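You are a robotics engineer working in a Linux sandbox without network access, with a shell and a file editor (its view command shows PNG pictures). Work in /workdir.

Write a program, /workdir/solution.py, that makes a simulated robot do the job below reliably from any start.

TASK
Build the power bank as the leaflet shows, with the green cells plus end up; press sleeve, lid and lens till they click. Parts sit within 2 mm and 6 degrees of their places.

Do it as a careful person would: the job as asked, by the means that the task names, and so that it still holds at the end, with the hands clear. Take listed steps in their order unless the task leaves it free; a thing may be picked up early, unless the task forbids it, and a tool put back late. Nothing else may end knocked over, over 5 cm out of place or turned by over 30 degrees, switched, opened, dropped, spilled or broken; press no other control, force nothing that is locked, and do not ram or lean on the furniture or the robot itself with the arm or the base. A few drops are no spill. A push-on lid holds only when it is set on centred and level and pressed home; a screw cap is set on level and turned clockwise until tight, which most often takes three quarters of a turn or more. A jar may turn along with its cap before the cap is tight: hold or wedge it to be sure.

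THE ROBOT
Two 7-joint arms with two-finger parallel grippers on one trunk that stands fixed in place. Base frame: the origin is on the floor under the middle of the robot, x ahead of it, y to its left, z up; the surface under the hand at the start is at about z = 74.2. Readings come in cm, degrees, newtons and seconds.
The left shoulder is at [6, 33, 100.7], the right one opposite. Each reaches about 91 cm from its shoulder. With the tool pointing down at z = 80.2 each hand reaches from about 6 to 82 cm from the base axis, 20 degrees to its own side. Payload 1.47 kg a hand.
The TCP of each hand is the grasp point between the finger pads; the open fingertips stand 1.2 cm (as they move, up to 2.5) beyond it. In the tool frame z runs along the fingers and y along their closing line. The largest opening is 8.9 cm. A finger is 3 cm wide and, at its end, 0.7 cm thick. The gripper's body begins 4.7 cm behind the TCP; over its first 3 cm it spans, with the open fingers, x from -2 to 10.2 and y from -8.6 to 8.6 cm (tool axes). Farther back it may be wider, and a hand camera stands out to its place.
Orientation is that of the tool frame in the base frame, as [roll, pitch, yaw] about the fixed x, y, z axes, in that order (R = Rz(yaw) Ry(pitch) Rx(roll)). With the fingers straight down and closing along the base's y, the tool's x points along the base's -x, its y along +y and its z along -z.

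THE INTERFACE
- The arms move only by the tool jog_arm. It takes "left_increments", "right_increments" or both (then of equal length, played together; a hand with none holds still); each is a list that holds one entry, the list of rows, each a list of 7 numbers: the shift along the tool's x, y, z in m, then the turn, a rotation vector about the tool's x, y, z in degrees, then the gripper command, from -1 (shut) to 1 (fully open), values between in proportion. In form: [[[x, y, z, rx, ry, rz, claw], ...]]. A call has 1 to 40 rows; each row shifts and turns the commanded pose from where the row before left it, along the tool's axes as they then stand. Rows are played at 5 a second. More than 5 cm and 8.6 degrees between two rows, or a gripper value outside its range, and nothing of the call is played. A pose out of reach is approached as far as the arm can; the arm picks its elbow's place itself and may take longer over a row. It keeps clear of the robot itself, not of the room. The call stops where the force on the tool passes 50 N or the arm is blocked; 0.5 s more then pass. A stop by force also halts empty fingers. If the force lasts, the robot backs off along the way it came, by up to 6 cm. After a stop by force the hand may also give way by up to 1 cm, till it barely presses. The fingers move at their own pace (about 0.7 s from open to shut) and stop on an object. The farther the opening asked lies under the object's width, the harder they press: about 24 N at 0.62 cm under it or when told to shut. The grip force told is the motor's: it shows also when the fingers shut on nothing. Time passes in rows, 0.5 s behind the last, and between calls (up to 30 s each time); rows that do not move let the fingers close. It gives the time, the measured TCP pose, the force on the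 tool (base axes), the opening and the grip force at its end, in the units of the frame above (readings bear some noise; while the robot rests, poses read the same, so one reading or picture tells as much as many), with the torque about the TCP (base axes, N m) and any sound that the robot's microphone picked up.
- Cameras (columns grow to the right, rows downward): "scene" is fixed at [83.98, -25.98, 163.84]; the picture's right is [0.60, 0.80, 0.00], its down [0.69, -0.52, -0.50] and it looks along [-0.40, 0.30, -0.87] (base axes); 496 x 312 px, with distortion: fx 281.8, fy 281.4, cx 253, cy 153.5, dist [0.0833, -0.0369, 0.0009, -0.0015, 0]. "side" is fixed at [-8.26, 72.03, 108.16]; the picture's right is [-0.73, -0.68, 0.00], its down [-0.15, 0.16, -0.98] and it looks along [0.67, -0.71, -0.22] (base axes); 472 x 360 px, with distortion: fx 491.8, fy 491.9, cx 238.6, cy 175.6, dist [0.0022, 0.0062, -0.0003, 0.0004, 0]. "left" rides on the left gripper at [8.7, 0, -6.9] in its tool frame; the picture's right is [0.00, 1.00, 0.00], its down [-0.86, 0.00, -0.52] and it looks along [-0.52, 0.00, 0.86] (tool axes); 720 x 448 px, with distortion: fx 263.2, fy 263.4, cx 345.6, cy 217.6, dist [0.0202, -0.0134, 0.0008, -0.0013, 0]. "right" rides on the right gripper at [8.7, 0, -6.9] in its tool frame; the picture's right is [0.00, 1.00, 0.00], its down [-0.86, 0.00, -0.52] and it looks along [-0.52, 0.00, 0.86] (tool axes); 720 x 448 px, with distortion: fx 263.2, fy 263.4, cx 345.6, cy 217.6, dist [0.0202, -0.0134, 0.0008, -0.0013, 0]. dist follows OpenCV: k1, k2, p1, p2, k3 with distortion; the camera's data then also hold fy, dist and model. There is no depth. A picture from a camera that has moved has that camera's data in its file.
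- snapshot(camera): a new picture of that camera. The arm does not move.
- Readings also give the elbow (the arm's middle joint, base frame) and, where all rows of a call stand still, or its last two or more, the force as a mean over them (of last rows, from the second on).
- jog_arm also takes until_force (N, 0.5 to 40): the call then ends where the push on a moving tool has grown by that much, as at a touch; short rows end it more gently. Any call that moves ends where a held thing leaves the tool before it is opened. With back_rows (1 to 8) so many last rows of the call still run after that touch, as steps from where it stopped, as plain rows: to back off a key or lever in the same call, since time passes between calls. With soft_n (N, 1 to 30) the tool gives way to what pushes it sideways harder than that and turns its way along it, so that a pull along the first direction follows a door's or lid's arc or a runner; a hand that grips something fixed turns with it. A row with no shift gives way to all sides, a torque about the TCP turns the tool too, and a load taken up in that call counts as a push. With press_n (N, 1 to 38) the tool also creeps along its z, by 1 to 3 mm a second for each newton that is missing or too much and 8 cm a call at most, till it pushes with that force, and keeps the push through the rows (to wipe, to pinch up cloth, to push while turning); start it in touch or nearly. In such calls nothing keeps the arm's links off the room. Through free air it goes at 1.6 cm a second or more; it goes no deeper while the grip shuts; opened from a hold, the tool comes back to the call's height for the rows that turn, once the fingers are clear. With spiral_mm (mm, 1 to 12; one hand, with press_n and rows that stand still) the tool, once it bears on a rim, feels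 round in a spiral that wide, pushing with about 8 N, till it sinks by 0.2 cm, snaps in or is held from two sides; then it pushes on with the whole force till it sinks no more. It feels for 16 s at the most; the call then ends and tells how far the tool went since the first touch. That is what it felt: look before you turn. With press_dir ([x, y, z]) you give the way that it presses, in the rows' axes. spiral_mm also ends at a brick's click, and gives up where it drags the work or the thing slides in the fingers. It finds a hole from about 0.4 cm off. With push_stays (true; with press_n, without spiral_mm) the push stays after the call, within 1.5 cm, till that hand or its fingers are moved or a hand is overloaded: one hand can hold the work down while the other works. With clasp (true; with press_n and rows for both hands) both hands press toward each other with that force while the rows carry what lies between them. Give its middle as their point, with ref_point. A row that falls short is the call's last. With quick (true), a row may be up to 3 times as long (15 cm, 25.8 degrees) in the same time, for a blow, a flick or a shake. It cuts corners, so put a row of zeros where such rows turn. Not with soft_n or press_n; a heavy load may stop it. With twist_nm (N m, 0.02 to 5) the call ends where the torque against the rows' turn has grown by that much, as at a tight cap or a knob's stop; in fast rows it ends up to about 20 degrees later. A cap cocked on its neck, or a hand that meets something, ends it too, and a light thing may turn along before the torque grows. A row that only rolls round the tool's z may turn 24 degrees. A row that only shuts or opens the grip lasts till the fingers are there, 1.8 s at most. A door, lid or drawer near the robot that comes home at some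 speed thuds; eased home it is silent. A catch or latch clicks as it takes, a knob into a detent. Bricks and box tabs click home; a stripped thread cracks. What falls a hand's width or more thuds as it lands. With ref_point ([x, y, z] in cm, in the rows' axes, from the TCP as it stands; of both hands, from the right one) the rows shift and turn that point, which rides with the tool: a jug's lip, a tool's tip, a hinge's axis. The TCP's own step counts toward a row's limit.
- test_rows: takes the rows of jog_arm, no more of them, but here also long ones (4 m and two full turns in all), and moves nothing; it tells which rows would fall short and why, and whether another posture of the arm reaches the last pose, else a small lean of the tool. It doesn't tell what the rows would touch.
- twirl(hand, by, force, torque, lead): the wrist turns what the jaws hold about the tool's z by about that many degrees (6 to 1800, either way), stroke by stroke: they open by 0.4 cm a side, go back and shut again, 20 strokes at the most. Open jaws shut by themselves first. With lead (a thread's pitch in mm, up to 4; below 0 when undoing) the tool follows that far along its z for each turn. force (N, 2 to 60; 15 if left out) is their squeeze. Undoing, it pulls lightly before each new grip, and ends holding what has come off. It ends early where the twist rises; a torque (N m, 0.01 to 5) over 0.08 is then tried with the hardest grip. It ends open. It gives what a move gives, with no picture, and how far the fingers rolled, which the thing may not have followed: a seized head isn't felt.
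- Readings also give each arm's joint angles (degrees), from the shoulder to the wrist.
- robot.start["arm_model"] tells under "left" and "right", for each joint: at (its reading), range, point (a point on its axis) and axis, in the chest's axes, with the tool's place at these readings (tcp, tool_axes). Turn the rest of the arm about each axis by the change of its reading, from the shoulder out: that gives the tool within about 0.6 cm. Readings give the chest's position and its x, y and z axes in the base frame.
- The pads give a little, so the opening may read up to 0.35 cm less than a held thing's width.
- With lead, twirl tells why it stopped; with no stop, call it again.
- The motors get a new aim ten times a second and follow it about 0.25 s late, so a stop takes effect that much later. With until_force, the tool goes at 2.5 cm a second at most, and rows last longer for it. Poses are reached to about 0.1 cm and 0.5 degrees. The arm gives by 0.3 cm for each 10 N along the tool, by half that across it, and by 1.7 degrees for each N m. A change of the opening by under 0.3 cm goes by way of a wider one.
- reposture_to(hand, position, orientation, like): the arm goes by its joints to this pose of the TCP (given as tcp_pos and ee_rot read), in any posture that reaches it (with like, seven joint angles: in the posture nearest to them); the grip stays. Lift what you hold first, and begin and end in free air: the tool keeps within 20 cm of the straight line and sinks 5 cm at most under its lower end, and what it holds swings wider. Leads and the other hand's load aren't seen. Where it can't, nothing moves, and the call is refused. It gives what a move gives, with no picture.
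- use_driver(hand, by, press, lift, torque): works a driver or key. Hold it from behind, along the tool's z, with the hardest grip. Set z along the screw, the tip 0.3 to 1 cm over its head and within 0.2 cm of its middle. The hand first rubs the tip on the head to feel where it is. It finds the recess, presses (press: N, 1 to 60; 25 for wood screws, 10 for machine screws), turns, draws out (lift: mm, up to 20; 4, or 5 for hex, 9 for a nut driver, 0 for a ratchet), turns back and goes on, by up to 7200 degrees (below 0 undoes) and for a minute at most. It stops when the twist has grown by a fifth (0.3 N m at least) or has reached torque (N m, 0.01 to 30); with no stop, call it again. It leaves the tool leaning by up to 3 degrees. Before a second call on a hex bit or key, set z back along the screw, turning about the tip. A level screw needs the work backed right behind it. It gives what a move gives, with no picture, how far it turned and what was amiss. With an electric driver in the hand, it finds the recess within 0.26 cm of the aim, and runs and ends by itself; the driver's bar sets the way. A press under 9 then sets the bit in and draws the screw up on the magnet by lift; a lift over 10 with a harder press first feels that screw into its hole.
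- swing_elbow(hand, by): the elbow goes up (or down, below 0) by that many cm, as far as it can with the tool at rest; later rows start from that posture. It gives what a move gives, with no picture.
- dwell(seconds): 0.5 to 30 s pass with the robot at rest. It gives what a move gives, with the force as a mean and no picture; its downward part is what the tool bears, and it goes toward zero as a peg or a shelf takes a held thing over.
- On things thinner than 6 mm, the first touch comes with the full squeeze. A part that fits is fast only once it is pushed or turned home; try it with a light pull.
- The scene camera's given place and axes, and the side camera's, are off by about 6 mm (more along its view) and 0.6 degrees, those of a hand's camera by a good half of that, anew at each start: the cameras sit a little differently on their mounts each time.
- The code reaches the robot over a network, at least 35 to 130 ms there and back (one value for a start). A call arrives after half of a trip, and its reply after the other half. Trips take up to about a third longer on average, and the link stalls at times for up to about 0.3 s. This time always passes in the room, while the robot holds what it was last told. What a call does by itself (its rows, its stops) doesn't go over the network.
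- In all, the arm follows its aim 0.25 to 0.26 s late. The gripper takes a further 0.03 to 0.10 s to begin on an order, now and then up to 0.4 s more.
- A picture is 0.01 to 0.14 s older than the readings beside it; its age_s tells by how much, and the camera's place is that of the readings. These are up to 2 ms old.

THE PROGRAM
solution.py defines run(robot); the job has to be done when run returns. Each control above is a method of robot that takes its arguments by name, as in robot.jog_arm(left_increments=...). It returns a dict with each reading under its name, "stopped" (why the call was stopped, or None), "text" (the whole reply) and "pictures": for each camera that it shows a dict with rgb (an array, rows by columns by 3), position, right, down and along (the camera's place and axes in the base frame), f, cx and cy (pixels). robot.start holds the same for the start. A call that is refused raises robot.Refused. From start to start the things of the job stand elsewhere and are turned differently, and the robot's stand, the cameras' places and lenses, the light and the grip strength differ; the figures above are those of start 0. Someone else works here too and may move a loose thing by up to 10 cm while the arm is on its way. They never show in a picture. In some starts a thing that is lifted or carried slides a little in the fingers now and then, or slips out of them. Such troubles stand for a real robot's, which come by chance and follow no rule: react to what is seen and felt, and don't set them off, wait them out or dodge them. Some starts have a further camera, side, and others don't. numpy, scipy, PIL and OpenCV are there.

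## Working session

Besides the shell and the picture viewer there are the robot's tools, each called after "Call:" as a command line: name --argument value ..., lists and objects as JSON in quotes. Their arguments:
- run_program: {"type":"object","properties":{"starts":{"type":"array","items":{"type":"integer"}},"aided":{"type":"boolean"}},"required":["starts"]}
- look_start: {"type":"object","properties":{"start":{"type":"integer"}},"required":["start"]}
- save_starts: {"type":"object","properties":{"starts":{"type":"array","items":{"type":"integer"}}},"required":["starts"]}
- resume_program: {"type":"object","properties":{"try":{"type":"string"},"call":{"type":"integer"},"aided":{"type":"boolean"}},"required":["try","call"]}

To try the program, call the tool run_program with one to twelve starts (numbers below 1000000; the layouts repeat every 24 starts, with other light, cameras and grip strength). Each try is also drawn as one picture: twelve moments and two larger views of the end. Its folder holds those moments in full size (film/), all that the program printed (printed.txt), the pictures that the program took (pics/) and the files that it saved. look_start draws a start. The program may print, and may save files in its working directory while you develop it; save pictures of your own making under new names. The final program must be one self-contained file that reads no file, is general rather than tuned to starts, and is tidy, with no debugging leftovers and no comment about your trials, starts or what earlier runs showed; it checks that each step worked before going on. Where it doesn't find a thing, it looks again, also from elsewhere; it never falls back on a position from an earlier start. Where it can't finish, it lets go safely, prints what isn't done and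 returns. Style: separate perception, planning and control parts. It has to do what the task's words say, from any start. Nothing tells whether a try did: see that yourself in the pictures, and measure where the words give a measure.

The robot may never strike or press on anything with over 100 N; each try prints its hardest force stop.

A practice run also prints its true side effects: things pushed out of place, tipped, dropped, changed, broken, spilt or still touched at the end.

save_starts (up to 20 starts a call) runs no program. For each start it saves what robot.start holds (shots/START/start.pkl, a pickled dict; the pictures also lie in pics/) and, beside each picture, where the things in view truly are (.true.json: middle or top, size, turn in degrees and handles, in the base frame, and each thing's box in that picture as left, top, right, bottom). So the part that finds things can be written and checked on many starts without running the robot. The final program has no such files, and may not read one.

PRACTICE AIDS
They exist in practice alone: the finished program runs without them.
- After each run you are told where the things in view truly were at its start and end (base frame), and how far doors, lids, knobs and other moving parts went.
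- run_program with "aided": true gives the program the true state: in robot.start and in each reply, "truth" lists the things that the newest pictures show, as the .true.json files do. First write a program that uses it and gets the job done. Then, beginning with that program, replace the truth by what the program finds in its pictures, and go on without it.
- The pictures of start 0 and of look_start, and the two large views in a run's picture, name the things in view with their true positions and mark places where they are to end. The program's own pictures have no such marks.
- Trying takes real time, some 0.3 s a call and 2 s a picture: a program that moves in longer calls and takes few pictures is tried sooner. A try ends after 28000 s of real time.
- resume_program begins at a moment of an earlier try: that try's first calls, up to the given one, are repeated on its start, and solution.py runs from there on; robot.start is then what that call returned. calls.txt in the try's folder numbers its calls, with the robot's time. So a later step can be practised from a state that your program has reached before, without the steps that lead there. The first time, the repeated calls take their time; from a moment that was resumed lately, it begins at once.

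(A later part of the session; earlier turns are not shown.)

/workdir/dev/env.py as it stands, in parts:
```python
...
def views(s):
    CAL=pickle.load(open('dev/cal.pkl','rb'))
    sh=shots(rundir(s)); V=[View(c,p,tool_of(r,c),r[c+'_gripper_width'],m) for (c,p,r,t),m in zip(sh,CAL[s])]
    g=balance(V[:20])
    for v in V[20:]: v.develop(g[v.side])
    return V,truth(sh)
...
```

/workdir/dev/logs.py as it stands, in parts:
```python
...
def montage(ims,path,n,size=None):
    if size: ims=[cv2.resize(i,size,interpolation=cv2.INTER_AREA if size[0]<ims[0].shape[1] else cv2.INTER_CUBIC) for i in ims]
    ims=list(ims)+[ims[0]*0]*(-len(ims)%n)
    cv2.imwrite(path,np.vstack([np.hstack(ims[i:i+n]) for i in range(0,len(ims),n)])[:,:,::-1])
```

```bash
cd /workdir; cat src/c_shapes.py
```

```text
# Colours as they look in a picture that is scaled to give the mat its own colour.
PALETTE = {"mat": (70, 115, 90), "white": (200, 200, 190), "metal": (160, 160, 160),
           "grey": (60, 60, 60), "black": (15, 15, 15), "green": (65, 145, 70),
           "pcb": (40, 90, 50), "yellow": (200, 140, 35), "orange": (185, 90, 40),
           "blue": (40, 65, 125)}
COLOURS = list(PALETTE)


@dataclass(frozen=True)
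class Prism:
    """An upright solid with rounded corners, or a hollow; `on` is the colour around it."""
    x: float
    y: float
    half_x: float
    half_y: float
    corner: float
    bottom: float
    top: float
    colour: str
    on: str = "mat"
    hollow: bool = False

    def covers(self, x, y):
        dx = np.maximum(np.abs(x - self.x) - self.half_x + self.corner, 0)
        dy = np.maximum(np.abs(y - self.y) - self.half_y + self.corner, 0)
        return dx * dx + dy * dy <= self.corner ** 2

    def centre_of_corner(self, outward):
        core = np.array([self.half_x, self.half_y]) - self.corner
        return np.array([self.x, self.y]) + np.sign(outward) * core

    def outline(self, spacing=0.22):
        """Points round the prism as seen from above, and their outward directions."""
        count = 4 * int(np.ceil(np.pi * self.corner / 2 / spacing))
        angles = (np.arange(count) + 0.5) * 2 * np.pi / count
        outward = np.c_[np.cos(angles), np.sin(angles)]
        points = [self.centre_of_corner(outward) + self.corner * outward]
        normals = [outward]
        half = np.array([self.half_x, self.half_y])
        for axis, sign in itertools.product((0, 1), (1, -1)):
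            straight = half[1 - axis] - self.corner
            along = np.linspace(-straight, straight, int(2 * straight / spacing) + 2)[1:-1]
            normal = sign * np.eye(2)[axis]
            points.append([self.x, self.y] + normal * half + np.outer(along, np.eye(2)[1 - axis]))
            normals.append(np.tile(normal, (len(along), 1)))
        return np.vstack(points), np.vstack(normals)


def disc(x, y, radius, bottom, top, colour, on="mat", hollow=False):
    return Prism(x, y, radius, radius, radius, bottom, top, colour, on, hollow)


class Shape:
    """What a part looks like from any side, and the room it takes."""

    CELL = 0.05

    def __init__(self, name, prisms, mark=None):
        self.name, self.prisms, self.mark = name, prisms, mark
        self.colour = COLOURS.index(prisms[0].colour)
        self.round = all(p.x == p.y == 0 and p.corner == p.half_x for p in prisms)
        self.half = np.max([(abs(p.x) + p.half_x, abs(p.y) + p.half_y) for p in prisms], 0)
        self.height = max(p.top for p in prisms)
        self.middle = Z * self.height / 2
        self.radius = np.linalg.norm([*self.half, self.height / 2])
        self.origin = -np.r_[self.half, 0] - 3.5 * self.CELL
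        x, y, z = (np.arange(low, high + 0.2, self.CELL)
                   for low, high in zip(self.origin, [*self.half, self.height]))
        self.voxels = np.zeros((len(x), len(y), len(z)), np.uint8)
        for p in prisms:
            layers = self.voxels[:, :, np.searchsorted(z, p.bottom):np.searchsorted(z, p.top)]
            layers[p.covers(x[:, None], y)] = 0 if p.hollow else COLOURS.index(p.colour) + 1
        solid = self.voxels > 0
        where = np.argwhere(solid & ~ndimage.binary_erosion(solid))
        where = where[where.sum(1) % 3 == 0]
        self.skin = self.origin + where * self.CELL
        self.skin_colours = self.voxels[tuple(where.T)] - 1
        self.cloud = self.skin[np.unique(where // 5, axis=0, return_index=True)[1]]
        self.hull = self.skin[ConvexHull(self.skin).vertices]
        self.templates = {}

    def contains(self, points):
        index = np.rint((points - self.origin) / self.CELL).astype(int)
        index = np.clip(index, 0, np.array(self.voxels.shape) - 1)
        return self.voxels[index[..., 0], index[..., 1], index[..., 2]] > 0

    def template(self, towards):
        """Points seen from a direction, and their colours (-1 for those beside the part)."""
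        towards = tuple(np.rint(4 * unit(towards)).astype(int))
        if towards not in self.templates:
            ahead = unit(towards)
            right = unit(np.cross(ahead, [0.31, 0.17, 0.05]))
            cell = 0.15
            size = int(2 * self.radius / cell) + 12
            order = np.argsort(self.skin @ ahead)
            basis = np.array([right, np.cross(ahead, right)])
            at = np.rint((self.skin[order] - self.middle) @ basis.T / cell).astype(int) + size // 2
            nearest = np.full((size, size), -1)
            nearest[at[:, 0], at[:, 1]] = order
            gap, source = ndimage.distance_transform_edt(nearest < 0, return_indices=True)
            offset = np.moveaxis(np.indices((size, size)) - source, 0, -1) * cell
            chosen = nearest[source[0], source[1]]
            points = self.skin[chosen] + offset @ basis
            colours = np.where(gap == 0, self.skin_colours[chosen].astype(int), -1)
            inner = ndimage.binary_erosion(nearest >= 0)
            rim = inner & ~ndimage.binary_erosion(inner, iterations=3)
            groups = [((gap > 0.9) & (gap < 3), -1)]
            groups += [(zone & (colours == colour), colour) for colour in range(len(COLOURS))
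                       for zone in (rim, inner & ~rim)]
            rows = []
            for group, colour in groups:
                if group.sum() > 3:
                    count = int(min(group.sum(), 2.6 * np.sqrt(group.sum())))
                    rows.append(np.c_[np.random.default_rng(0).permutation(points[group])[:count],
                                      np.full(count, colour)])
            rows = np.vstack(rows)
            self.templates[towards] = rows[:, :3], rows[:, 3].astype(int)
        return self.templates[towards]

    def edges(self, eye):
        """The edges that show from a place: points, tangents, outward directions, contrasts."""
        rows = []
        for p in self.prisms:
            own, around = np.array(PALETTE[p.colour], float), np.array(PALETTE[p.on], float)
            flat, normal = p.outline()
            outward, along = np.c_[normal, 0 * normal[:, 0]], np.c_[-normal[:, 1], normal[:, 0]]
            tangent = np.c_[along, 0 * normal[:, 0]]
            tall = p.top - p.bottom > 0.3 and not p.hollow
            front = ((eye[:2] - flat) * normal).sum(1) > 0
            for level, up in ((p.top, 1), (p.bottom, -1))[:1 + tall]:
                points = np.c_[flat, np.full(len(flat), level)]
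                face = (eye[2] - level) * up > 0
                sight = unit(eye - points)
                wall = np.abs((sight * outward).sum(1)) * (p.top - p.bottom) > 0.2
                fold = (front & wall & face & tall)[:, None]
                contrast = np.where(fold, np.ones(3) * up, own - around)
                probe = points + 0.08 * (outward * (-1 if p.hollow else 1) + Z * (up if face else 1))
                keep = face | front & wall
                leaving = outward if face else np.tile(Z * up, (len(flat), 1))
                rows.append(np.c_[points, tangent, leaving, contrast, probe,
                                  np.where(fold, 0.4, 1.0)][keep])
            to_eye = eye[:2] - [p.x, p.y]
            if p.top - p.bottom > 1.2 and not p.hollow and np.linalg.norm(to_eye) > 2 * p.half_x:
                levels = np.arange(p.bottom + 0.3, p.top - 0.2, 0.25)
                for sign in (1, -1):
                    centre = p.centre_of_corner(sign * np.array([-to_eye[1], to_eye[0]]))
                    line = eye[:2] - centre
                    angle = np.arctan2(line[1], line[0]) + \
                        sign * np.arccos(p.corner / np.linalg.norm(line))
                    out = np.array([np.cos(angle), np.sin(angle), 0])
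                    points = np.r_[centre, 0] + p.corner * out + np.outer(levels, Z)
                    rows.append(np.c_[points, np.tile(np.r_[Z, out, own - around], (len(levels), 1)),
                                      points + 0.08 * out, np.ones(len(levels))])
        rows = np.vstack(rows)
        probes = rows[:, 12:15]
        march = probes + unit(eye - probes) * np.arange(0, 2 * self.radius, 0.1)[:, None, None]
        rows = rows[~self.contains(march).any(0)]
        return rows[:, :3], rows[:, 3:6], rows[:, 6:9], unit(rows[:, 9:12]), rows[:, 15]


def cell_prisms(x=0.0, y=0.0):
    return [disc(x, y, 0.9, 0, 6.45, "green"), disc(x, y, 0.68, 6.4, 6.5, "white", "green")]


HOLES = [(x, y) for y in (1.1, -1.1) for x in (-2.2, 0.0, 2.2)]
FOOT = Shape("foot", [Prism(0, 0, 3.8, 2.7, 0.6, 0, 0.8, "black"),
                      Prism(0, 0, 3.5, 2.4, 0.35, 0.8, 3.6, "black"),
                      Prism(0, 0, 3.5, 2.4, 0.35, 3.5, 3.6, "grey")]
             + [disc(x, y, 0.96, 0.75, 3.6, "black", "grey", True) for x, y in HOLES]
             + [disc(x, y, 0.5, 0.7, 0.8, "metal", "black") for x, y in HOLES],
             mark=(0, -2.4, 1.9))
CELL = Shape("green cell", cell_prisms())
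CELL_PACK = Shape("cells", [prism for x, y in HOLES for prism in cell_prisms(x, y)])
CAP = Shape("cap", [Prism(0, 0, 3.5, 2.4, 0.35, 0, 1.35, "yellow"),
                    Prism(0, 0, 3.05, 2.0, 0.1, 1.1, 1.35, "yellow", "yellow", True)]
            + [Prism(0, y, 2.6, 0.33, 0.03, 1.05, 1.12, "metal", "yellow") for y in (-1.1, 1.1)])
BOARD = Shape("board", [Prism(0, 0, 2.9, 1.9, 0.1, 0, 0.16, "pcb"),
                        disc(0, 0.8, 0.53, 0.16, 0.3, "white", "pcb"),
                        disc(0, 0.8, 0.25, 0.25, 0.32, "yellow", "white"),
                        Prism(-2.0, 0.85, 0.6, 0.6, 0.15, 0.16, 0.7, "grey", "pcb"),
                        disc(2.1, 0.9, 0.42, 0.16, 0.8, "blue", "pcb")]
              + [Prism(x, -1.02, 0.71, 0.34, 0.05, bottom, top, colour, "pcb")
                 for x in (-1.6, 1.6)
                 for bottom, top, colour in ((0.16, 1.2, "pcb"), (1.2, 1.3, "metal"))])
SLEEVE = Shape("sleeve", [Prism(0, 0, 3.8, 2.7, 0.6, 0, 7.7, "blue"),
                          Prism(0, 0, 3.57, 2.47, 0.4, 0, 7.7, "black", "blue", True)],
               mark=(0, -2.7, 1.2))
LID = Shape("lid", [Prism(0, 0, 3.5, 2.4, 0.4, 0, 0.3, "white"),
                    Prism(0, 0, 3.8, 2.7, 0.65, 0.3, 1.0, "white"),
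                    disc(0, 0.8, 0.93, 0, 1.0, "black", "white", True)]
            + [Prism(x, -1.0, 0.75, 0.37, 0.03, 0, 1.0, "black", "white", True)
               for x in (-1.6, 1.6)])
LENS = Shape("lens", [disc(0, 0, 0.88, 0, 0.6, "orange"), disc(0, 0, 1.2, 0.6, 1.4, "orange"),
                      disc(0, 0, 0.88, 1.35, 1.5, "white", "orange")])

RACK_HOLES = [(x, y) for x in (-7.2, -2.4, 2.4, 7.2) for y in (-2.4, 2.4)]
RACK = Shape("rack", [Prism(0, 0, 9.5, 4.6, 0.1, 0, 2.3, "white")]
             + [disc(x, y, 1.0, 0.5, 2.3, "grey", "white", True) for x, y in RACK_HOLES])


def resting(shape, attitude, lift=0.0):
    """The pose in which a shape lies on the mat in that attitude, its middle over the origin."""
    turned = attitude @ shift(*-shape.middle)
    return shift(z=GROUND + lift - place(turned, shape.hull)[:, 2].min()) @ turned


UPRIGHT, ON_SIDE, ON_END, OVERTURNED = np.eye(4), turn(X, 90), turn(Y, 90), turn(X, 180)
RESTS = {
    CELL: [(UPRIGHT, 0), (UPRIGHT, 0.5), (ON_END, -0.1), (turn(Y, 62), -0.1)],
    FOOT: [(UPRIGHT, 0)],
    CAP: [(UPRIGHT, 0)],
    BOARD: [(UPRIGHT, 0), (UPRIGHT, 0.6), (UPRIGHT, 1.2)],
    SLEEVE: [(UPRIGHT, 0), (ON_SIDE, 0), (ON_END, 0)],
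    LID: [(UPRIGHT, 0)],
    LENS: [(UPRIGHT, 0)],
    RACK: [(UPRIGHT, 0)],
}
```

```bash
cd /workdir; cat src/d_view.py src/e_fit.py
```

```text
# ======================================================================================
# Perception: pictures
# ======================================================================================


class View:
    """One picture of a hand's camera, with the lens and the place it was taken from."""

    def __init__(self, side, picture, tool, opening, mount=(0,) * 6):
        self.side, self.tool, self.opening = side, tool, opening
        self.rgb = np.ascontiguousarray(picture["rgb"])
        self.focal = np.array([picture["f"], picture.get("fy", picture["f"])], float)
        self.centre = np.array([picture["cx"], picture["cy"]], float)
        self.bend = np.array(picture.get("dist", np.zeros(5)), float)
        self.told = shift(*picture["position"])
        self.told[:3, :3] = Rotation.from_matrix(
            np.transpose([picture["right"], picture["down"], picture["along"]])).as_matrix()
        self.gain = self.rates = None
        self.correct(mount)

    def correct(self, mount):
        """Applies the camera's true seat on its mount, and masks out the hand's own fingers."""
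        self.pose = self.told @ motion(mount)
        self.eye = self.pose[:3, 3]
        self.clear = np.zeros(self.rgb.shape[:2], np.uint8)
        self.clear[2:-2, 2:-2] = 1
        for piece in finger_pieces(self.opening) + [PALM]:
            hull = cv2.convexHull(np.int32(self.project(place(self.tool, piece))))
            cv2.fillConvexPoly(self.clear, hull, 0)
        self.clear = cv2.erode(self.clear, np.ones((5, 5), np.uint8))

    def project(self, points):
        seen = (points - self.eye) @ self.pose[:3, :3]
        depth = np.maximum(seen[..., 2], 0.1)
        x, y = np.clip(seen[..., 0] / depth, -3, 3), np.clip(seen[..., 1] / depth, -3, 3)
        k1, k2, p1, p2, k3 = self.bend
        r = np.minimum(x * x + y * y, 3.0)
        gain = 1 + r * (k1 + r * (k2 + r * k3))
        bent = [x * gain + 2 * p1 * x * y + p2 * (r + 2 * x * x),
                y * gain + p1 * (r + 2 * y * y) + 2 * p2 * x * y]
        return np.stack(bent, -1) * self.focal + self.centre

    def directions(self, pixels):
        """The pixels' lines of sight in the camera's own frame."""
        matrix = np.diag([*self.focal, 1.0])
        matrix[:2, 2] = self.centre
        flat = cv2.undistortPointsIter(np.reshape(pixels, (-1, 1, 2)).astype(float), matrix,
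                                       self.bend, None, None, (3, 20, 1e-8)).reshape(-1, 2)
        return unit(np.c_[flat, np.ones(len(flat))])

    def sees(self, pixels):
        return sample(self.clear, pixels, cv2.INTER_NEAREST) > 0

    def mat_colour(self):
        """The colour of the mat in this picture, and the share of the picture it fills."""
        pixels = np.float32(self.rgb[::4, ::4])[self.clear[::4, ::4] > 0] + 1
        red, green, blue = pixels.T
        mat = (green > 1.2 * red) & (green > 0.9 * blue) & (blue > 0.9 * red) & (green > 35)
        return (np.median(pixels[mat], 0) if mat.any() else PALETTE["mat"]), mat.mean()

    def develop(self, gain):
        """Evens out the camera's cast and rates each pixel, 0 to 100, for each of the colours."""
        self.gain = np.float32(gain)
        image = cv2.GaussianBlur(self.rgb * self.gain, (0, 0), 0.7) + 8
        red, blue = np.log(image[..., 0] / image[..., 1]), np.log(image[..., 2] / image[..., 1])
        light = np.log(image[..., 1] / 123)
        blown = ramp(self.rgb.min(-1).astype(np.float32), 200, 235)
        plain = np.maximum(ramp(np.hypot(red + 0.07, blue + 0.07), 0.3, 0.17), blown)
        warm = ramp(red - blue, 0.14, 0.32) * ramp(red, -0.22, -0.06) * ramp(blue, -0.05, -0.18)
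        reddish = ramp(red + 0.65 * blue, -0.15, -0.08)
        bluish = ramp(blue, -0.02, 0.14) * ramp(red, -0.08, -0.2) * (1 - blown)
        dark = plain * ramp(light, -0.05, -0.35)
        rates = {
            "mat": ramp(np.hypot((red + 0.44) / 1.6, blue + 0.23), 0.1, 0.06)
            * ramp(light, -0.9, -0.6) * ramp(light, 0.6, 0.45),
            "white": plain * ramp(light, -0.15, 0.15),
            "metal": plain * ramp(light, -0.6, -0.2),
            "grey": dark,
            "black": np.maximum(dark, ramp(light, -1.0, -1.5) * (1 - bluish)),
            "green": ramp(blue, -0.29, -0.41) * ramp(red, -0.25, -0.42),
            "pcb": ramp(blue, -0.22, -0.32) * ramp(red, -0.2, -0.35),
            "yellow": warm * (1 - reddish),
            "orange": warm * reddish,
            "blue": bluish}
        self.rates = np.stack([np.uint8(100 * rates[colour]) for colour in COLOURS], -1)

    def lookup(self, points):
        """Row and column of the points' pixels; those outside land on the masked border."""
        pixels = np.rint(self.project(points)).astype(np.int32)
        rows, columns = self.clear.shape
        return np.clip(pixels[..., 1], 0, rows - 1), np.clip(pixels[..., 0], 0, columns - 1)

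    def without(self, clouds):
        """This view with some convex things masked out."""
        view = copy.copy(self)
        view.clear = self.clear.copy()
        for cloud in clouds:
            hull = cv2.convexHull(np.int32(self.project(cloud)))
            cv2.fillConvexPoly(view.clear, hull, 0)
            cv2.polylines(view.clear, [hull], True, 0, 3)
        return view


def sample(image, pixels, how=cv2.INTER_LINEAR):
    """The image's values at any array of pixel positions; zero outside of it."""
    count = pixels.size // 2
    flat = np.zeros((-(-max(count, 1) // 1024) * 1024, 2), np.float32)
    flat[:count] = pixels.reshape(-1, 2)
    values = cv2.remap(image, flat.reshape(-1, 1024, 2), None, how)
    return values.reshape(len(flat), -1)[:count].reshape(pixels.shape[:-1] + image.shape[2:])


def landmarks(view, plane, half, cell):
    """SIFT points of the picture as laid flat on a plane: places, directions, descriptors."""
    steps = np.arange(-half, half, cell)
    points = place(plane, grid(steps, steps, [0.0])[:, :, 0])
    pixels = view.project(points)
    steep = np.abs(unit(view.eye - points) @ plane[:3, 2]) > 0.5
    mask = cv2.erode(np.uint8(view.sees(pixels) & steep), np.ones((11, 11), np.uint8))
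    flat = sample(cv2.cvtColor(view.rgb, cv2.COLOR_RGB2GRAY), pixels, cv2.INTER_CUBIC)
    sift = cv2.SIFT_create(contrastThreshold=0.012, enable_precise_upscale=True)
    found = {key.pt: key for key in sift.detect(flat, mask) if key.size > 2.5}
    keys = sorted(found.values(), key=lambda key: -key.response)[:900]
    for key in keys:
        key.angle = 0
    keys, descriptors = sift.compute(flat, keys)
    if len(keys) < 2:
        return np.zeros((2, 3)), np.zeros((2, 3)), np.zeros((2, 128), np.float32)
    places = place(plane, [(key.pt[1] * cell - half, key.pt[0] * cell - half, 0) for key in keys])
    return places, view.directions(view.project(places)), np.float32(unit(descriptors))


def pair_landmarks(marks, reach):
    """Landmarks seen in two views: both views' numbers and both directions."""
    pairs = [np.zeros((0, 8))]
    for (i, a), (j, b) in itertools.combinations(enumerate(marks), 2):
        gap = (a[0] ** 2).sum(1)[:, None] + (b[0] ** 2).sum(1) - 2 * a[0] @ b[0].T
        likeness = np.where(gap < reach ** 2, a[2] @ b[2].T, 0)
        rows, best = np.arange(len(likeness)), likeness.argmax(1)
        mutual = likeness.argmax(0)[best] == rows
        first = likeness[rows, best]
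        likeness[rows, best] = 0
        good = mutual & (first > 0.86) & (1 - first < 0.55 * (1 - likeness.max(1)))
        pairs.append(np.c_[np.tile([i, j], (good.sum(), 1)), a[1][good], b[1][best[good]]])
    pairs = np.vstack(pairs)
    return pairs[:, 0].astype(int), pairs[:, 1].astype(int), pairs[:, 2:5], pairs[:, 5:]


def intersect(first, second, from_first, from_second):
    """Where pairs of sight lines meet: the points, the miss in radians, the sine between."""
    a = np.einsum("nij,nj->ni", first[:, :3, :3], from_first)
    b = np.einsum("nij,nj->ni", second[:, :3, :3], from_second)
    base, across = second[:, :3, 3] - first[:, :3, 3], np.cross(a, b)
    sine = np.maximum(np.linalg.norm(across, axis=1), 1e-6)
    across /= sine[:, None]
    along_a = (np.cross(base, b) * across).sum(1) / sine
    along_b = (np.cross(base, a) * across).sum(1) / sine
    points = first[:, :3, 3] + (a * along_a[:, None] + base + b * along_b[:, None]) / 2
    return points, (base * across).sum(1) / (np.hypot(along_a, along_b) + 1e-6), sine


def balance(views):
    """Finds each camera's gains, from the mat's colour, and develops the views with them."""
    gains = {}
    for side in {view.side for view in views}:
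        own = [view for view in views if view.side == side]
        colours = sorted((view.mat_colour() for view in own), key=lambda found: -found[1])
        gains[side] = PALETTE["mat"] / np.median([colour for colour, _ in colours[:7]], 0)
        for view in own:
            view.develop(gains[side])
    return gains


def calibrate(views):
    """Finds how each camera sits on its hand, by making the views of the table agree.

    Each view may also differ a little from its reading. The views are corrected in place.
    """
    marks = []
    for view in views:
        ahead = unit(view.pose[:3, 2] - Z)
        middle = view.eye + ahead * (GROUND - view.eye[2]) / ahead[2]
        marks.append(landmarks(view, shift(*middle), 28, 0.085))
    i, j, from_i, from_j = pair_landmarks(marks, 3.5)
    told = np.array([view.told for view in views])
    sides = sorted({view.side for view in views})
    shares = np.c_[[[view.side == side for side in sides] for view in views], np.eye(len(views))]
    spread = np.r_[np.tile([0.3, 0.3, 0.5, 0.4, 0.4, 0.4], len(sides)),
                   np.tile([0.04, 0.04, 0.04, 0.1, 0.1, 0.1], len(views))]
    unknown = np.zeros((shares.shape[1], 6))

    def errors(first, second):
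        points, miss, sine = intersect(first, second, from_i, from_j)
        return np.c_[miss / 0.001, (points[:, 2] - GROUND) * sine / 0.06], points, sine

    for scale in (16, 16, 8, 8, 4, 4, 2, 2, 1.5, 1.5, 1.5):
        poses = told @ motion(shares @ unknown)
        error, points, sine = errors(poses[i], poses[j])
        sound = (np.abs(points[:, 2] - GROUND - 3) < 5) & (sine > 0.15)
        weight = sound[:, None] / (1 + (error / scale) ** 2) ** 2
        on_mat = np.zeros(len(i), bool)
        for k, view in enumerate(views):
            around = points[i == k, None] + 0.6 * np.array([X, Y, -X, -Y])
            on_mat[i == k] = view.rates[view.lookup(around)][..., 0].min(-1) > 50
        weight[:, 1] *= weight[:, 0] * on_mat
        jacobian = np.zeros((len(i), 2, len(unknown), 6))
        for axis, nudge in enumerate(motion(np.eye(6) * 1e-3)):
            for number, moved in ((i, errors(poses[i] @ nudge, poses[j])),
                                  (j, errors(poses[i], poses[j] @ nudge))):
                jacobian[..., axis] += (moved[0] - error)[..., None] * shares[number, None] / 1e-3
        jacobian = jacobian.reshape(2 * len(i), -1)
        weighted = jacobian.T * weight.ravel() * 0.3
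        unknown -= np.linalg.solve(weighted @ jacobian + np.diag(spread ** -2),
                                   weighted @ error.ravel() + unknown.ravel() / spread ** 2
                                   ).reshape(-1, 6)
    for view, mount in zip(views, shares @ unknown):
        view.correct(mount)
    calibrate.dbg = (weight, error, points, sine, unknown)
    return dict(zip(sides, unknown))


# ======================================================================================
# Perception: poses
# ======================================================================================

FREE = (0.4, 0.4, 0.4, 8, 8, 8)
LEVEL = (0.4, 0.4, 0.03, 0.4, 0.4, 8)


def nudged(shape, pose, steps, axes=np.eye(4)):
    """The pose moved by small steps along the given axes, turning about the part's middle."""
    pivot = axes.copy()
    pivot[:3, 3] = place(pose, shape.middle)
    return pivot @ motion(steps) @ (inverse(pivot) @ pose)


def best_views(shape, pose, views, count):
    """The nearest views that show most of the part."""
    corners = place(pose, shape.cloud[::len(shape.cloud) // 40])
    worth = [view.clear[view.lookup(corners)].mean() ** 2
             / np.linalg.norm(view.eye - corners.mean(0)) ** 2 for view in views]
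    return [views[k] for k in np.argsort(worth)[::-1][:count] if worth[k] > 5e-5]


def likeness(shape, poses, views):
    """How well the views bear out each of some like poses, from -1 to 1, and the share seen."""
    total, seen, most = np.zeros(len(poses)), np.zeros(len(poses)), 1e-9
    for view in views:
        sight = place(inverse(poses[0]), view.eye) - shape.middle
        points, colours = shape.template(sight)
        rows, columns = view.lookup(place(poses, points))
        rates = view.rates[rows, columns, np.where(colours < 0, shape.colour, colours)] / 50 - 1
        weight = 1 / (np.linalg.norm(sight) ** 2 * len(points))
        clear = view.clear[rows, columns]
        total += weight * (clear * rates) @ np.where(colours < 0, -1, 1)
        seen += weight * clear.sum(1)
        most += weight * len(points)
    return total / (seen + 0.03 * most), seen / most


def match_colours(shape, pose, views, spread, axes=np.eye(4), rounds=9):
    """Draws poses round the given one, ever closer round those whose colours match best."""
    random = np.random.default_rng(0)
    mean, scatter = np.zeros(6), np.diag(np.square(spread, dtype=float))
    for _ in range(rounds):
        steps = np.r_[[mean], random.multivariate_normal(mean, scatter, 130, method="cholesky")]
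        score = likeness(shape, nudged(shape, pose, steps, axes), views)[0]
        elite = steps[np.argsort(0.004 * ((steps / spread) ** 2).sum(1) - score)[:18]]
        scatter = 0.7 * (elite - mean).T @ (elite - mean) / len(elite) + 0.2 * scatter
        mean = elite.mean(0)
    return nudged(shape, pose, mean, axes)


def edge_offsets(shape, pose, view, reach):
    """The shape's edge points, their normals in the picture, and how far off the edges lie."""
    eye = place(inverse(pose), view.eye)
    points, tangents, outward, contrast, trust = shape.edges(eye)
    pixels, ahead, outside = (view.project(place(pose, points + 0.02 * way))
                              for way in (0, tangents, outward))
    along = (ahead - pixels) / 0.02
    normals = unit(along[:, ::-1] * [1, -1])
    normals *= np.sign(((outside - pixels) * normals).sum(1))[:, None]
    steps = np.arange(-reach - 1.5, reach + 1.6, 0.5)
    lines = pixels[:, None] + steps[:, None] * normals[:, None]
    image = np.float32(view.rgb)
    profile = sum(sample(image, lines + side * unit(along)[:, None]) for side in (-1, 0, 1)) / 3
    profile = np.einsum("nsc,nc->ns", profile * view.gain, contrast)
    slope = ndimage.gaussian_filter1d(-profile, 1.4, axis=1, order=1, mode="nearest") * 2
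    before, here, after = slope[:, 1:-3], slope[:, 2:-2], slope[:, 3:-1]
    peaks = np.where((here > before) & (here >= after), here, 0)
    peak = (np.sqrt(np.maximum(peaks, 0)) * np.exp(-(steps[2:-2] / reach) ** 2)).argmax(1)
    a, b, c = (values[np.arange(len(peak)), peak] for values in (before, peaks, after))
    offsets = steps[2:-2][peak] + 0.25 * np.clip((c - a) / np.maximum(2 * b - a - c, 1e-6), -1, 1)
    clear = view.sees(lines[:, [1, len(steps) // 2, -2]]).all(1)
    length = np.minimum(np.linalg.norm(along, axis=1) / 12, 1)
    return points, normals, offsets, ramp(b, 1.5, 10) * clear * trust * length, clear * trust


def match_edges(shape, pose, views, spread, axes=np.eye(4), expected=None):
    """Moves the pose till its edges lie on those of the pictures.

    `spread` tells how far it may stray from the expected pose. Also returns the share of
    the edges in view that were found.
    """
    expected = pose if expected is None else expected
    pivot = axes.copy()
    pivot[:3, 3] = place(expected, shape.middle)
    step = step_of(inverse(pivot) @ pose @ inverse(expected) @ pivot)
    stiffness, found = np.asarray(spread, float) ** -2, 0.0
    for reach, scale in ((4, 2.5), (3, 1.5), (2.5, 1.0), (2, 0.7), (2, 0.7)):
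        poses = nudged(shape, expected, step + np.r_[[np.zeros(6)], np.eye(6) * 0.01], axes)
        normal, pull, hits, shown = np.diag(stiffness), -stiffness * step, 0, 1e-9
        for view in views:
            points, normals, offsets, weight, clear = edge_offsets(shape, poses[0], view, reach)
            pixels = view.project(place(poses, points))
            jacobian = ((pixels[1:] - pixels[0]) * normals).sum(-1) / 0.01
            hits += (clear * (weight > 0) * (np.abs(offsets) < 1.2)).sum()
            shown += clear.sum()
            weight = weight / (1 + (offsets / scale) ** 2) ** 1.5 * 0.6
            normal += (jacobian * weight) @ jacobian.T
            pull += jacobian @ (weight * offsets)
        step, found = step + np.linalg.solve(normal, pull), hits / shown
    return nudged(shape, expected, step, axes), found


class Volume:
    """For each small cell over the table, the share of the views that show each colour there."""

    CELL = 1 / 3

    def __init__(self, views, low, high):
        self.axes = [np.arange(a, b, self.CELL) for a, b in zip(low, high)] + \
            [np.arange(GROUND, GROUND + 8.2, self.CELL)]
        self.origin = np.array([axis[0] for axis in self.axes])
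        points = grid(*self.axes)
        sums = np.zeros(points.shape[:3] + (len(COLOURS),), np.uint16)
        self.count = np.zeros(points.shape[:3], np.uint8)
        for view in views:
            near = tuple(slice(*np.searchsorted(axis, [at - 32, at + 32]))
                         for axis, at in zip(self.axes[:2], view.eye))
            rows, columns = view.lookup(points[near])
            clear = view.clear[rows, columns] & \
                (((points[near][..., :1, :2] - view.eye[:2]) ** 2).sum(-1) < 32 ** 2)
            sums[near] += view.rates[rows, columns] * clear[..., None]
            self.count[near] += clear
        self.share = np.ascontiguousarray(
            np.transpose(sums / np.float32(100 * np.maximum(self.count, 1.5))[..., None],
                         (3, 2, 0, 1)))

    def candidates(self, shape, number):
        """The poses at which the shape, in one of its rests, matches the colours best."""
        pad = int(shape.radius / self.CELL) + 4
        size = self.share.shape[2:]
        planes, poses = {}, []
        best, which = np.full(size, -9, np.float32), np.zeros(size, int)
        for attitude, lift in RESTS[shape]:
            rest = resting(shape, attitude, lift)
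            points, colours = shape.template(rest[2, :3])
            plumb = shape.round and abs(rest[2, 2]) > 0.99
            for yaw in range(0, 1 if plumb else 360, 10):
                poses.append(turn(Z, yaw) @ rest)
                cells = np.rint((place(poses[-1], points) - Z * GROUND) / self.CELL).astype(int)
                score = np.zeros(size, np.float32)
                for (x, y, z), colour in zip(cells, colours):
                    key = colour, min(max(z, 0), self.share.shape[1] - 1)
                    if key not in planes:
                        share = self.share[shape.colour if colour < 0 else colour, key[1]]
                        planes[key] = np.pad(1 - share if colour < 0 else share, pad)
                    score += planes[key][pad + x:pad + x + size[0], pad + y:pad + y + size[1]]
                score /= len(points)
                which[score > best] = len(poses) - 1
                best = np.maximum(best, score)
        peaks = np.argwhere(best == ndimage.maximum_filter(best, 7))
        peaks = peaks[np.argsort(-best[tuple(peaks.T)])[:number]]
        return [shift(*(self.origin[:2] + peak * self.CELL)) @ poses[which[tuple(peak)]]
                for peak in peaks if best[tuple(peak)] > 0.4]
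```

```bash
cd /workdir; cat dev/kin1.py dev/rec.py dev/collect.py dev/logs.py dev/env.py dev/t_seed.py dev/lib1.py
```

```text
class Kinematics:
    """One arm's joints, solved for postures in which the elbow does not stand out sideways."""

    def __init__(self, model, chest):
        self.rest = np.array(model["at"], float)
        self.limits = np.array(model["range"], float) + [4, -4]
        self.limits[3, 0] = 32
        self.points = place(chest, model["point"])
        self.axes = unit(model["axis"]) @ chest[:3, :3].T
        self.tool = chest @ shift(*model["tcp"])
        self.tool[:3, :3] = chest[:3, :3] @ Rotation.from_matrix(
            np.transpose(model["tool_axes"])).as_matrix()

    def forward(self, joints):
        """The tool's pose, and a point and the direction of each joint's axis."""
        turns = Rotation.from_rotvec(self.axes * np.radians(joints - self.rest)[:, None])
        rotation, offset, points, axes = np.eye(3), np.zeros(3), [], []
        for point, axis, turned in zip(self.points, self.axes, turns.as_matrix()):
            points.append(rotation @ point + offset)
            axes.append(rotation @ axis)
            offset = offset + rotation @ (point - turned @ point)
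            rotation = rotation @ turned
        moved = shift(*offset)
        moved[:3, :3] = rotation
        return moved @ self.tool, np.array(points), np.array(axes)

    def solve(self, goal):
        """Joint angles for a tool pose, or None where the arm does not reach it."""
        wrist = goal[:3, 3] - 22 * goal[:3, 2] - self.points[0]
        if np.linalg.norm(wrist) > 76:
            return None
        bearing = np.degrees(np.arctan2(wrist[1], wrist[0]))
        joints = np.array([bearing * self.axes[0, 2], 20, 0, 100, 0, 70, 0.0])
        seen = self.forward(joints)[0][:3, :3].T @ goal[:3, :3]
        roll = np.degrees(np.arctan2(seen[1, 0] - seen[0, 1], seen[0, 0] + seen[1, 1]))
        joints[6] = roll * (self.axes[6] @ self.tool[:3, 2])
        for round_ in range(40):
            tool, points, axes = self.forward(joints)
            error = np.r_[(goal[:3, 3] - tool[:3, 3]) / 30,
                          Rotation.from_matrix(goal[:3, :3] @ tool[:3, :3].T).as_rotvec()]
            if round_ > 8 and np.linalg.norm(error) < 1e-3:
                joints[6] = wrap(joints[6])
                within = (joints > self.limits[:, 0]) & (joints < self.limits[:, 1])
                return joints if within.all() else None
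            jacobian = np.r_[np.cross(axes, tool[:3, 3] - points).T / 30, axes.T]
            undo = jacobian.T @ np.linalg.inv(jacobian @ jacobian.T + 1e-4 * np.eye(6))
            back = ramp(joints[1], 5, -25)
            calm = -np.radians(joints) * [back, 0, 1 - back, 0, 0.15, 0, 0] * (round_ < 12)
            change = undo @ (error - jacobian @ calm) + calm
            joints += np.degrees(change) * min(1, 0.5 / max(np.abs(change).max(), 1e-9))
        return None


import pickle as _pk
class Recorder:
    def __init__(s, robot):
        s._r=robot; s.Refused=robot.Refused; s.start=robot.start; s._f=open('log.pkl','wb'); s.n=0; s.truth=robot.start.get('truth'); s._put('start',{},robot.start)
    def _put(s,name,k,r):
        if isinstance(r,dict):
            r=dict(r); r['pictures']={c:{**p,'rgb':cv2.imencode('.png',p['rgb'],[cv2.IMWRITE_PNG_COMPRESSION,1])[1]} for c,p in r.get('pictures',{}).items()}
        _pk.dump((name,k,r),s._f); s._f.flush()
    def __getattr__(s,name):
        def call(**k):
            s.n+=1
            try: r=getattr(s._r,name)(**k)
            except s.Refused as e:
                s._put(name,k,str(e)); raise
            if r.get('truth'): s.truth=r['truth']
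            s._put(name,k,r); return r
        return call

SURVEY = {
 "right": [(38,-4,-20,15,0),(46,-2,-130,-15,0),(58,-4,-230,-20,0),(64,-6,-310,0,0),(46,-18,-270,-15,0),(52,-22,-200,-15,0),(62,-20,-140,0,0),(64,-26,-20,0,0),(50,-26,-80,-10,0),(37,-21,-25,0,0)],
}
SURVEY["left"]=[(x,-y+(6 if y<-10 else 8),-a,p,r) for x,y,a,p,r in SURVEY["right"]]
def run(robot):
    robot=Recorder(robot)
    s=robot.start
    chest=shift(*s['chest position']); chest[:3,:3]=np.transpose(s['chest axes'])
    K={h:Kinematics(s['arm_model'][h],chest) for h in ('left','right')}
    def go(h,T):
        q=K[h].solve(T)
        if q is None: print('noik',h,T[:3,3]); return False
        try:
            r=robot.reposture_to(hand=h,position=T[:3,3].tolist(),orientation=Rotation.from_matrix(T[:3,:3]).as_euler('xyz',degrees=True).tolist(),like=q.tolist())
        except robot.Refused as e:
            print('refused',h,T[:3,3],e); return False
        d=np.abs(np.array(r[h+'_joint angles'])-q).max()
        if r['stopped'] or d>15: print('STOP',h,T[:3,3],r['stopped'],d)
        return True
    park={'right':pointing_down(38,-24,104,-30),'left':pointing_down(38,40,104,30)}
    go('left',park['left'])
    things={}
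    for h in ('right','left'):
        for x,y,a,p,r in SURVEY[h]:
            if go(h,pointing_down(x,y,96,a,p,r)):
                for t in robot.snapshot(camera=h)['truth']:
                    things[(t['name'],round(t['centre'][0]),round(t['centre'][1]))]=t
        go(h,park[h])
    for h in ('right','left'):
        for t in things.values():
            if not any(k in t['name'] for k in ('green','lens','foot','lid','cap','sleeve')): continue
            x,y,_=t['centre']
            if (y<3)!=(h=='right'): continue
            sg=1 if h=='left' else -1
            az=np.degrees(np.arctan2(y-33*sg,x-6))
            for pitch in (0,15,30):
                T=pointing_down(x,y,92,az+sg*25,pitch); T[:3,3]-=T[:3,2]*pitch*0.15
                if K[h].solve(T) is not None: break
            if go(h,T): robot.snapshot(camera=h)
        go(h,park[h])
import pickle,cv2,numpy as np
def load(run,decode=True):
    out=[]
    with open(run+'/log.pkl','rb') as f:
        while True:
            try: n,k,r=pickle.load(f)
            except EOFError: break
            if decode and isinstance(r,dict):
                for p in r.get('pictures',{}).values(): p['rgb']=cv2.imdecode(p['rgb'],1)
            out.append((n,k,r))
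    return out
import glob
def rundir(s): return ('runs/013_start%d' if s<12 else 'runs/014_start%d')%s
def shots(run):
    """list of (cam,picture,readings,truth)"""
    L=load(run); out=[]; last=L[0][2]
    for n,k,r in L[1:]:
        if not isinstance(r,dict): continue
        if n=='snapshot':
            c=k['camera']; out.append((c,r['pictures'][c],r if c+'_tcp_pos' in r else last,r.get('truth')))
        else: last=r
    return out
def truth(sh):
    T={}
    for s in sh:
        for t in s[3] or []: T[(t['name'],round(t['centre'][0]*2),round(t['centre'][1]*2))]=t
    return list(T.values())
def montage(ims,path,n,size=None):
    if size: ims=[cv2.resize(i,size,interpolation=cv2.INTER_AREA if size[0]<ims[0].shape[1] else cv2.INTER_CUBIC) for i in ims]
    ims=list(ims)+[ims[0]*0]*(-len(ims)%n)
    cv2.imwrite(path,np.vstack([np.hstack(ims[i:i+n]) for i in range(0,len(ims),n)])[:,:,::-1])
import sys,time,pickle,glob; sys.path.insert(0,'dev')
from logs import *
exec(''.join(open(f).read() for f in sorted(glob.glob('src/[a-z]_*.py'))))
np.set_printoptions(precision=2,suppress=True,linewidth=170)
SH={'foot':FOOT,'green cell':CELL,'cap':CAP,'board':BOARD,'sleeve':SLEEVE,'lid':LID,'lens':LENS,'cell rack':RACK}
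def tool_of(r,c):
    T=shift(*r[c+'_tcp_pos']); T[:3,:3]=Rotation.from_euler('xyz',r[c+'_ee_rot'],degrees=True).as_matrix(); return T
def views(s):
    CAL=pickle.load(open('dev/cal.pkl','rb'))
    sh=shots(rundir(s)); V=[View(c,p,tool_of(r,c),r[c+'_gripper_width'],m) for (c,p,r,t),m in zip(sh,CAL[s])]
    g=balance(V[:20])
    for v in V[20:]: v.develop(g[v.side])
    return V,truth(sh)
def crop(v,P,half,n=200):
    d=unit(P-v.eye); a=unit(np.cross(d,Z+1e-3*X)); b=np.cross(d,a); st=np.linspace(-half,half,n); g=grid(st,st)
    return sample(v.rgb,v.project(P+g[...,1:]*a+g[...,:1]*b),cv2.INTER_CUBIC)
def overlay(v,shape,pose,n=360,half=None):
    c=v.project(place(pose,shape.middle)); r=(half or shape.radius*1.15)*v.focal[0]/max(((place(pose,shape.middle)-v.eye)@v.pose[:3,2]),1)*1.1
    k=n/(2*r); st=(np.arange(n)-n/2)/k; g=grid(st,st)[...,::-1]+c
    im=np.clip(sample(np.float32(v.rgb),g,cv2.INTER_CUBIC)*v.gain*1.15,0,255); im[~v.sees(g)]*=[1,.6,.6]; im=np.ascontiguousarray(np.uint8(im))
    pts,nr,off,w,cl=edge_offsets(shape,pose,v,2); px=v.project(place(pose,pts))
    for p,a,o,ww in zip(px,nr,off,w):
        q=(p-c)*k+n/2; cv2.circle(im,(int(round(q[0])),int(round(q[1]))),1,(255,0,255) if ww>0.2 else (0,0,255),-1)
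    return np.ascontiguousarray(im[::-1,::-1])
def err(shape,pose,T):
    c=place(pose,shape.middle); key=[k for k in SH if SH[k] is shape][0]
    C=[t for t in T if key in t['name']]
    if not C: return None
    t=min(C,key=lambda t:np.linalg.norm(c-t['centre']))
    return t,c-t['centre'],0 if shape.round else wrap(yaw_of(pose)-t['yaw']),tilt_of(pose)-t['tilt']
exec(open('dev/env.py').read())
for s in map(int,sys.argv[1:]):
    V,T=views(s); t0=time.time(); vol=Volume(V[:20],(26,-50),(90,54)); print('== start',s,'vol %.1f'%(time.time()-t0))
    for n,sh in SH.items():
        t0=time.time(); C=vol.candidates(sh,12 if sh is CELL else 3); t1=time.time()
        out=[]
        for P in C:
            vs=best_views(sh,P,V[:20],6); P2=match_colours(sh,P,vs,FREE); sc=likeness(sh,P2[None],vs)[0][0]
            P3,f=match_edges(sh,P2,vs,FREE); e=err(sh,P3,T); e2=err(sh,P2,T); sc3=likeness(sh,P3[None],vs)[0][0]
            out.append('%.2f %.2f %.2f'%(sc,sc3,f)+(' (%.2f)%s y%.0f t%.1f'%(np.linalg.norm(e2[1]),e[1],e[2],e[3]) if np.linalg.norm(e[1])<2 else ' X'))
        print(n,'%.1f %.1f'%(t1-t0,time.time()-t1),' | '.join(out))
import numpy as np, cv2, pickle, time
from scipy.spatial.transform import Rotation as Rot
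np.set_printoptions(precision=2,suppress=True)
def rpy(r): return Rot.from_euler('xyz',r,degrees=True).as_matrix()
def rz(a): return Rot.from_euler('z',a,degrees=True).as_matrix()
def ry(a): return Rot.from_euler('y',a,degrees=True).as_matrix()
def rx(a): return Rot.from_euler('x',a,degrees=True).as_matrix()
DOWN=np.diag([-1.,1,-1])
def down(yaw=0,pitch=0,roll=0): return rz(yaw)@ry(-pitch)@rx(roll)@DOWN
CAM=np.array([8.7,0,-6.9]); ALONG=np.array([-0.517,0,0.856])
def tip(w): return 1.2+np.sqrt(5.5**2-(w/2-0.885)**2)-4.204
def claw(w): return float(np.clip(w/4.45-1,-1,1))
def wrap(a): return (a+180)%360-180
class Bot:
    def __init__(s,robot):
        s.r=robot; s.last=robot.start; s.shots=[]
        s.g={h:(-1. if s.last[h+'_grip_force']>5 else claw(s.last[h+'_gripper_width'])) for h in ('left','right')}
        s.cmd={h:s.pose(h) for h in s.g}
    def pose(s,h): return np.array(s.last[h+'_tcp_pos'],float), rpy(s.last[h+'_ee_rot'])
    def rows(s,h,p,R,g=None,step=4.,ang=8.):
        p0,R0=s.cmd[h]
        if g is not None: s.g[h]=g
        rv=Rot.from_matrix(R0.T@R).as_rotvec(degrees=True)
        n=max(1,int(np.ceil(max(np.linalg.norm(p-p0)/step,np.linalg.norm(rv)/ang))))
        out=[];Rc=R0
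        for i in range(n):
            out.append([*map(float,Rc.T@(p-p0)/n/100),*map(float,rv/n),s.g[h]])
            Rc=Rc@Rot.from_rotvec(rv/n,degrees=True).as_matrix()
        return out
    def jog(s,h,rows,**k):
        r=s.r.jog_arm(**{h+'_increments':[rows]},**k); s.last=r; return r
    def rep(s,h,tag=''):
        r=s.last; q,Q=s.pose(h)
        extra=[l for l in r['text'].split('\n') if not l.startswith(('left_','right_','chest','clock','truth','hardest','stops so')) and 'joints allow' not in l]
        extra=[e[:60] for e in extra]; print(tag,h[0],q,r[h+'_ee_rot'],'F',r[h+'_force'],'M',r[h+'_moment'],'w',r[h+'_gripper_width'],r[h+'_grip_force'],'t',r['clock'],extra)
    def move(s,h,p,R=None,g=None,step=4.,tag=None,**k):
        p=np.array(p,float)
        if R is None: R=s.cmd[h][1]
        p0=s.cmd[h][0]; rows=s.rows(h,p,R,g,step)
        for i in range(0,len(rows),40):
            r=s.jog(h,rows[i:i+40],**k)
            if r['stopped']: break
        q,Q=s.pose(h)
        off=np.linalg.norm(q-p)>0.5 or np.linalg.norm(Rot.from_matrix(Q@R.T).as_rotvec(degrees=True))>2
        s.cmd[h]=(q,Q) if (r['stopped'] or off) else (p,R)
        if r['stopped'] and "on the row's line" in r['stopped']:
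            d=(p-p0)/np.linalg.norm(p-p0); s.cmd[h]=(p0+d*((q-p0)@d),R)
        if tag or off or r['stopped']: s.rep(h,(tag or 'OFF')+str(p))
        return r
    def yaw(s,h):
        R=s.cmd[h][1]; y=np.degrees(np.arctan2(-R[0,1],R[1,1])); return s.fold(h,y)
    def fold(s,h,y): return (y+20)%360-20 if h=='left' else -((-y+20)%360-20)
    def fly(s,h,xy,yaw,z,pitch=0,safe=94,g=None,roll=0):
        p=s.cmd[h][0]
        if p[2]<safe-0.5: s.move(h,[*p[:2],safe])
        y0=s.yaw(h); y1=s.fold(h,yaw); n=int(abs(y1-y0)//120)+1; p=s.cmd[h][0]
        for i in range(1,n+1):
            s.move(h,p+(np.array([*xy,max(safe,z)])-p)*i/n,down(y0+(y1-y0)*i/n,pitch,roll),g=g)
        if z<safe: s.move(h,[*xy,z],step=3)
    def rel(s,h,d,**k): return s.move(h,s.cmd[h][0]+d,**k)
    def grip(s,h,g,tag='grip'):
        s.g[h]=g; s.jog(h,[[0,0,0,0,0,0,g]]*2); s.rep(h,tag)
    def snap(s,c,tag=''):
        r=s.r.snapshot(camera=c); p=r['pictures'][c]; s.shots.append((tag,c,p,{k:v for k,v in s.last.items() if k!='pictures'},r.get('truth')))
        s.truth=r.get('truth'); s.save()
        return p
    def find(s,name,cam='scene'):
        s.snap(cam,name); T=[t for t in s.truth if name in t['name']]
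        return T
    def save(s): pickle.dump(s.shots,open('shots.pkl','wb'))
```

View /workdir/start0/pics/000_right.png

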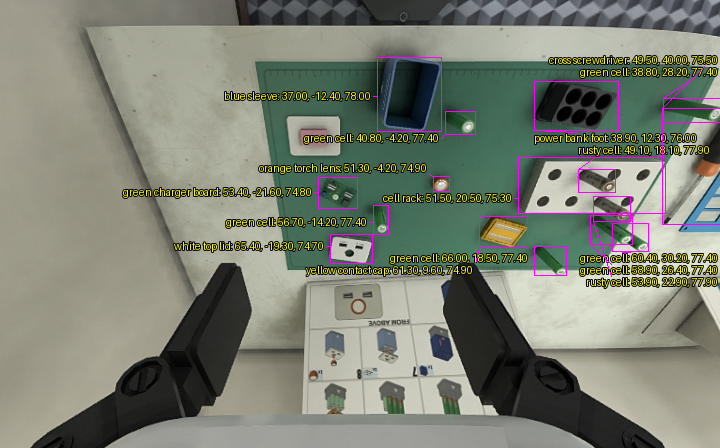

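```bash
cd /workdir; cat > dev/t_m.py <<'E'
exec(open('dev/env.py').read())
s=int(sys.argv[1]); V,T=views(s)
montage([np.uint8(np.clip(v.rgb*v.gain,0,255))[::-1,::-1] for v in V[:20]],'dev/m.png',4,(480,299))
for t in T: print({k:v for k,v in t.items() if k in('name','centre','size','yaw','tilt')})
E
python dev/t_m.py 6
```

```text
{'name': 'power bank foot', 'centre': [45.5, 2.9, 76.0], 'size': [7.6, 5.4, 3.6], 'yaw': 175.0, 'tilt': 0}
{'name': 'green cell', 'centre': [48.0, 36.9, 76.2], 'size': [1.8, 1.8, 6.5], 'yaw': -130.0, 'tilt': 64}
{'name': 'green cell', 'centre': [42.6, 25.1, 77.4], 'size': [1.8, 1.8, 6.5], 'yaw': -95.0, 'tilt': 0}
{'name': 'green cell', 'centre': [51.6, 8.5, 77.4], 'size': [1.8, 1.8, 6.5], 'yaw': 174.0, 'tilt': 0}
{'name': 'green cell', 'centre': [61.3, 26.1, 77.4], 'size': [1.8, 1.8, 6.5], 'yaw': 108.0, 'tilt': 0}
{'name': 'green cell', 'centre': [55.3, 18.0, 77.9], 'size': [1.8, 1.8, 6.5], 'yaw': -88.0, 'tilt': 0}
{'name': 'green cell', 'centre': [54.4, -1.0, 77.4], 'size': [1.8, 1.8, 6.5], 'yaw': 88.0, 'tilt': 0}
{'name': 'yellow contact cap', 'centre': [61.4, -3.4, 74.9], 'size': [7.0, 4.8, 1.4], 'yaw': 104.0, 'tilt': 0}
{'name': 'green charger board', 'centre': [53.5, -18.2, 75.8], 'size': [5.8, 3.8, 1.3], 'yaw': 12.0, 'tilt': 0}
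{'name': 'blue sleeve', 'centre': [66.7, -18.8, 78.0], 'size': [7.6, 5.4, 7.7], 'yaw': -89.0, 'tilt': 0}
{'name': 'white top lid', 'centre': [55.3, -17.6, 74.7], 'size': [7.6, 5.4, 1.0], 'yaw': -102.0, 'tilt': 0}
{'name': 'orange torch lens', 'centre': [37.8, -9.4, 74.9], 'size': [2.4, 2.4, 1.5], 'yaw': -149.0, 'tilt': 0}
{'name': 'parts stand', 'centre': [43.5, -25.0, 74.8], 'size': [8.0, 6.0, 1.2], 'yaw': -90.0, 'tilt': 0}
{'name': 'cross screwdriver', 'centre': [49.5, 40.0, 75.5], 'size': [20.4, 3.4, 3.1], 'yaw': 0.0, 'tilt': 0}
{'name': 'blue face plate', 'centre': [49.5, 52.0, 74.6], 'size': [24.4, 14.8, 1.2], 'yaw': 0.0, 'tilt': 0}
{'name': 'rusty cell', 'centre': [55.1, 22.8, 77.9], 'size': [1.8, 1.8, 6.5], 'yaw': -88.0, 'tilt': 0}
{'name': 'leaflet', 'centre': [83.2, 0.2, 87.3], 'size': [42.0, 19.3, 26.5], 'yaw': -87.0, 'tilt': 0}
{'name': 'rusty cell', 'centre': [50.5, 17.8, 77.9], 'size': [1.8, 1.8, 6.5], 'yaw': -88.0, 'tilt': 0}
{'name': 'cell rack', 'centre': [52.8, 20.3, 75.3], 'size': [19.0, 9.2, 2.3], 'yaw': -88.0, 'tilt': 0}
```

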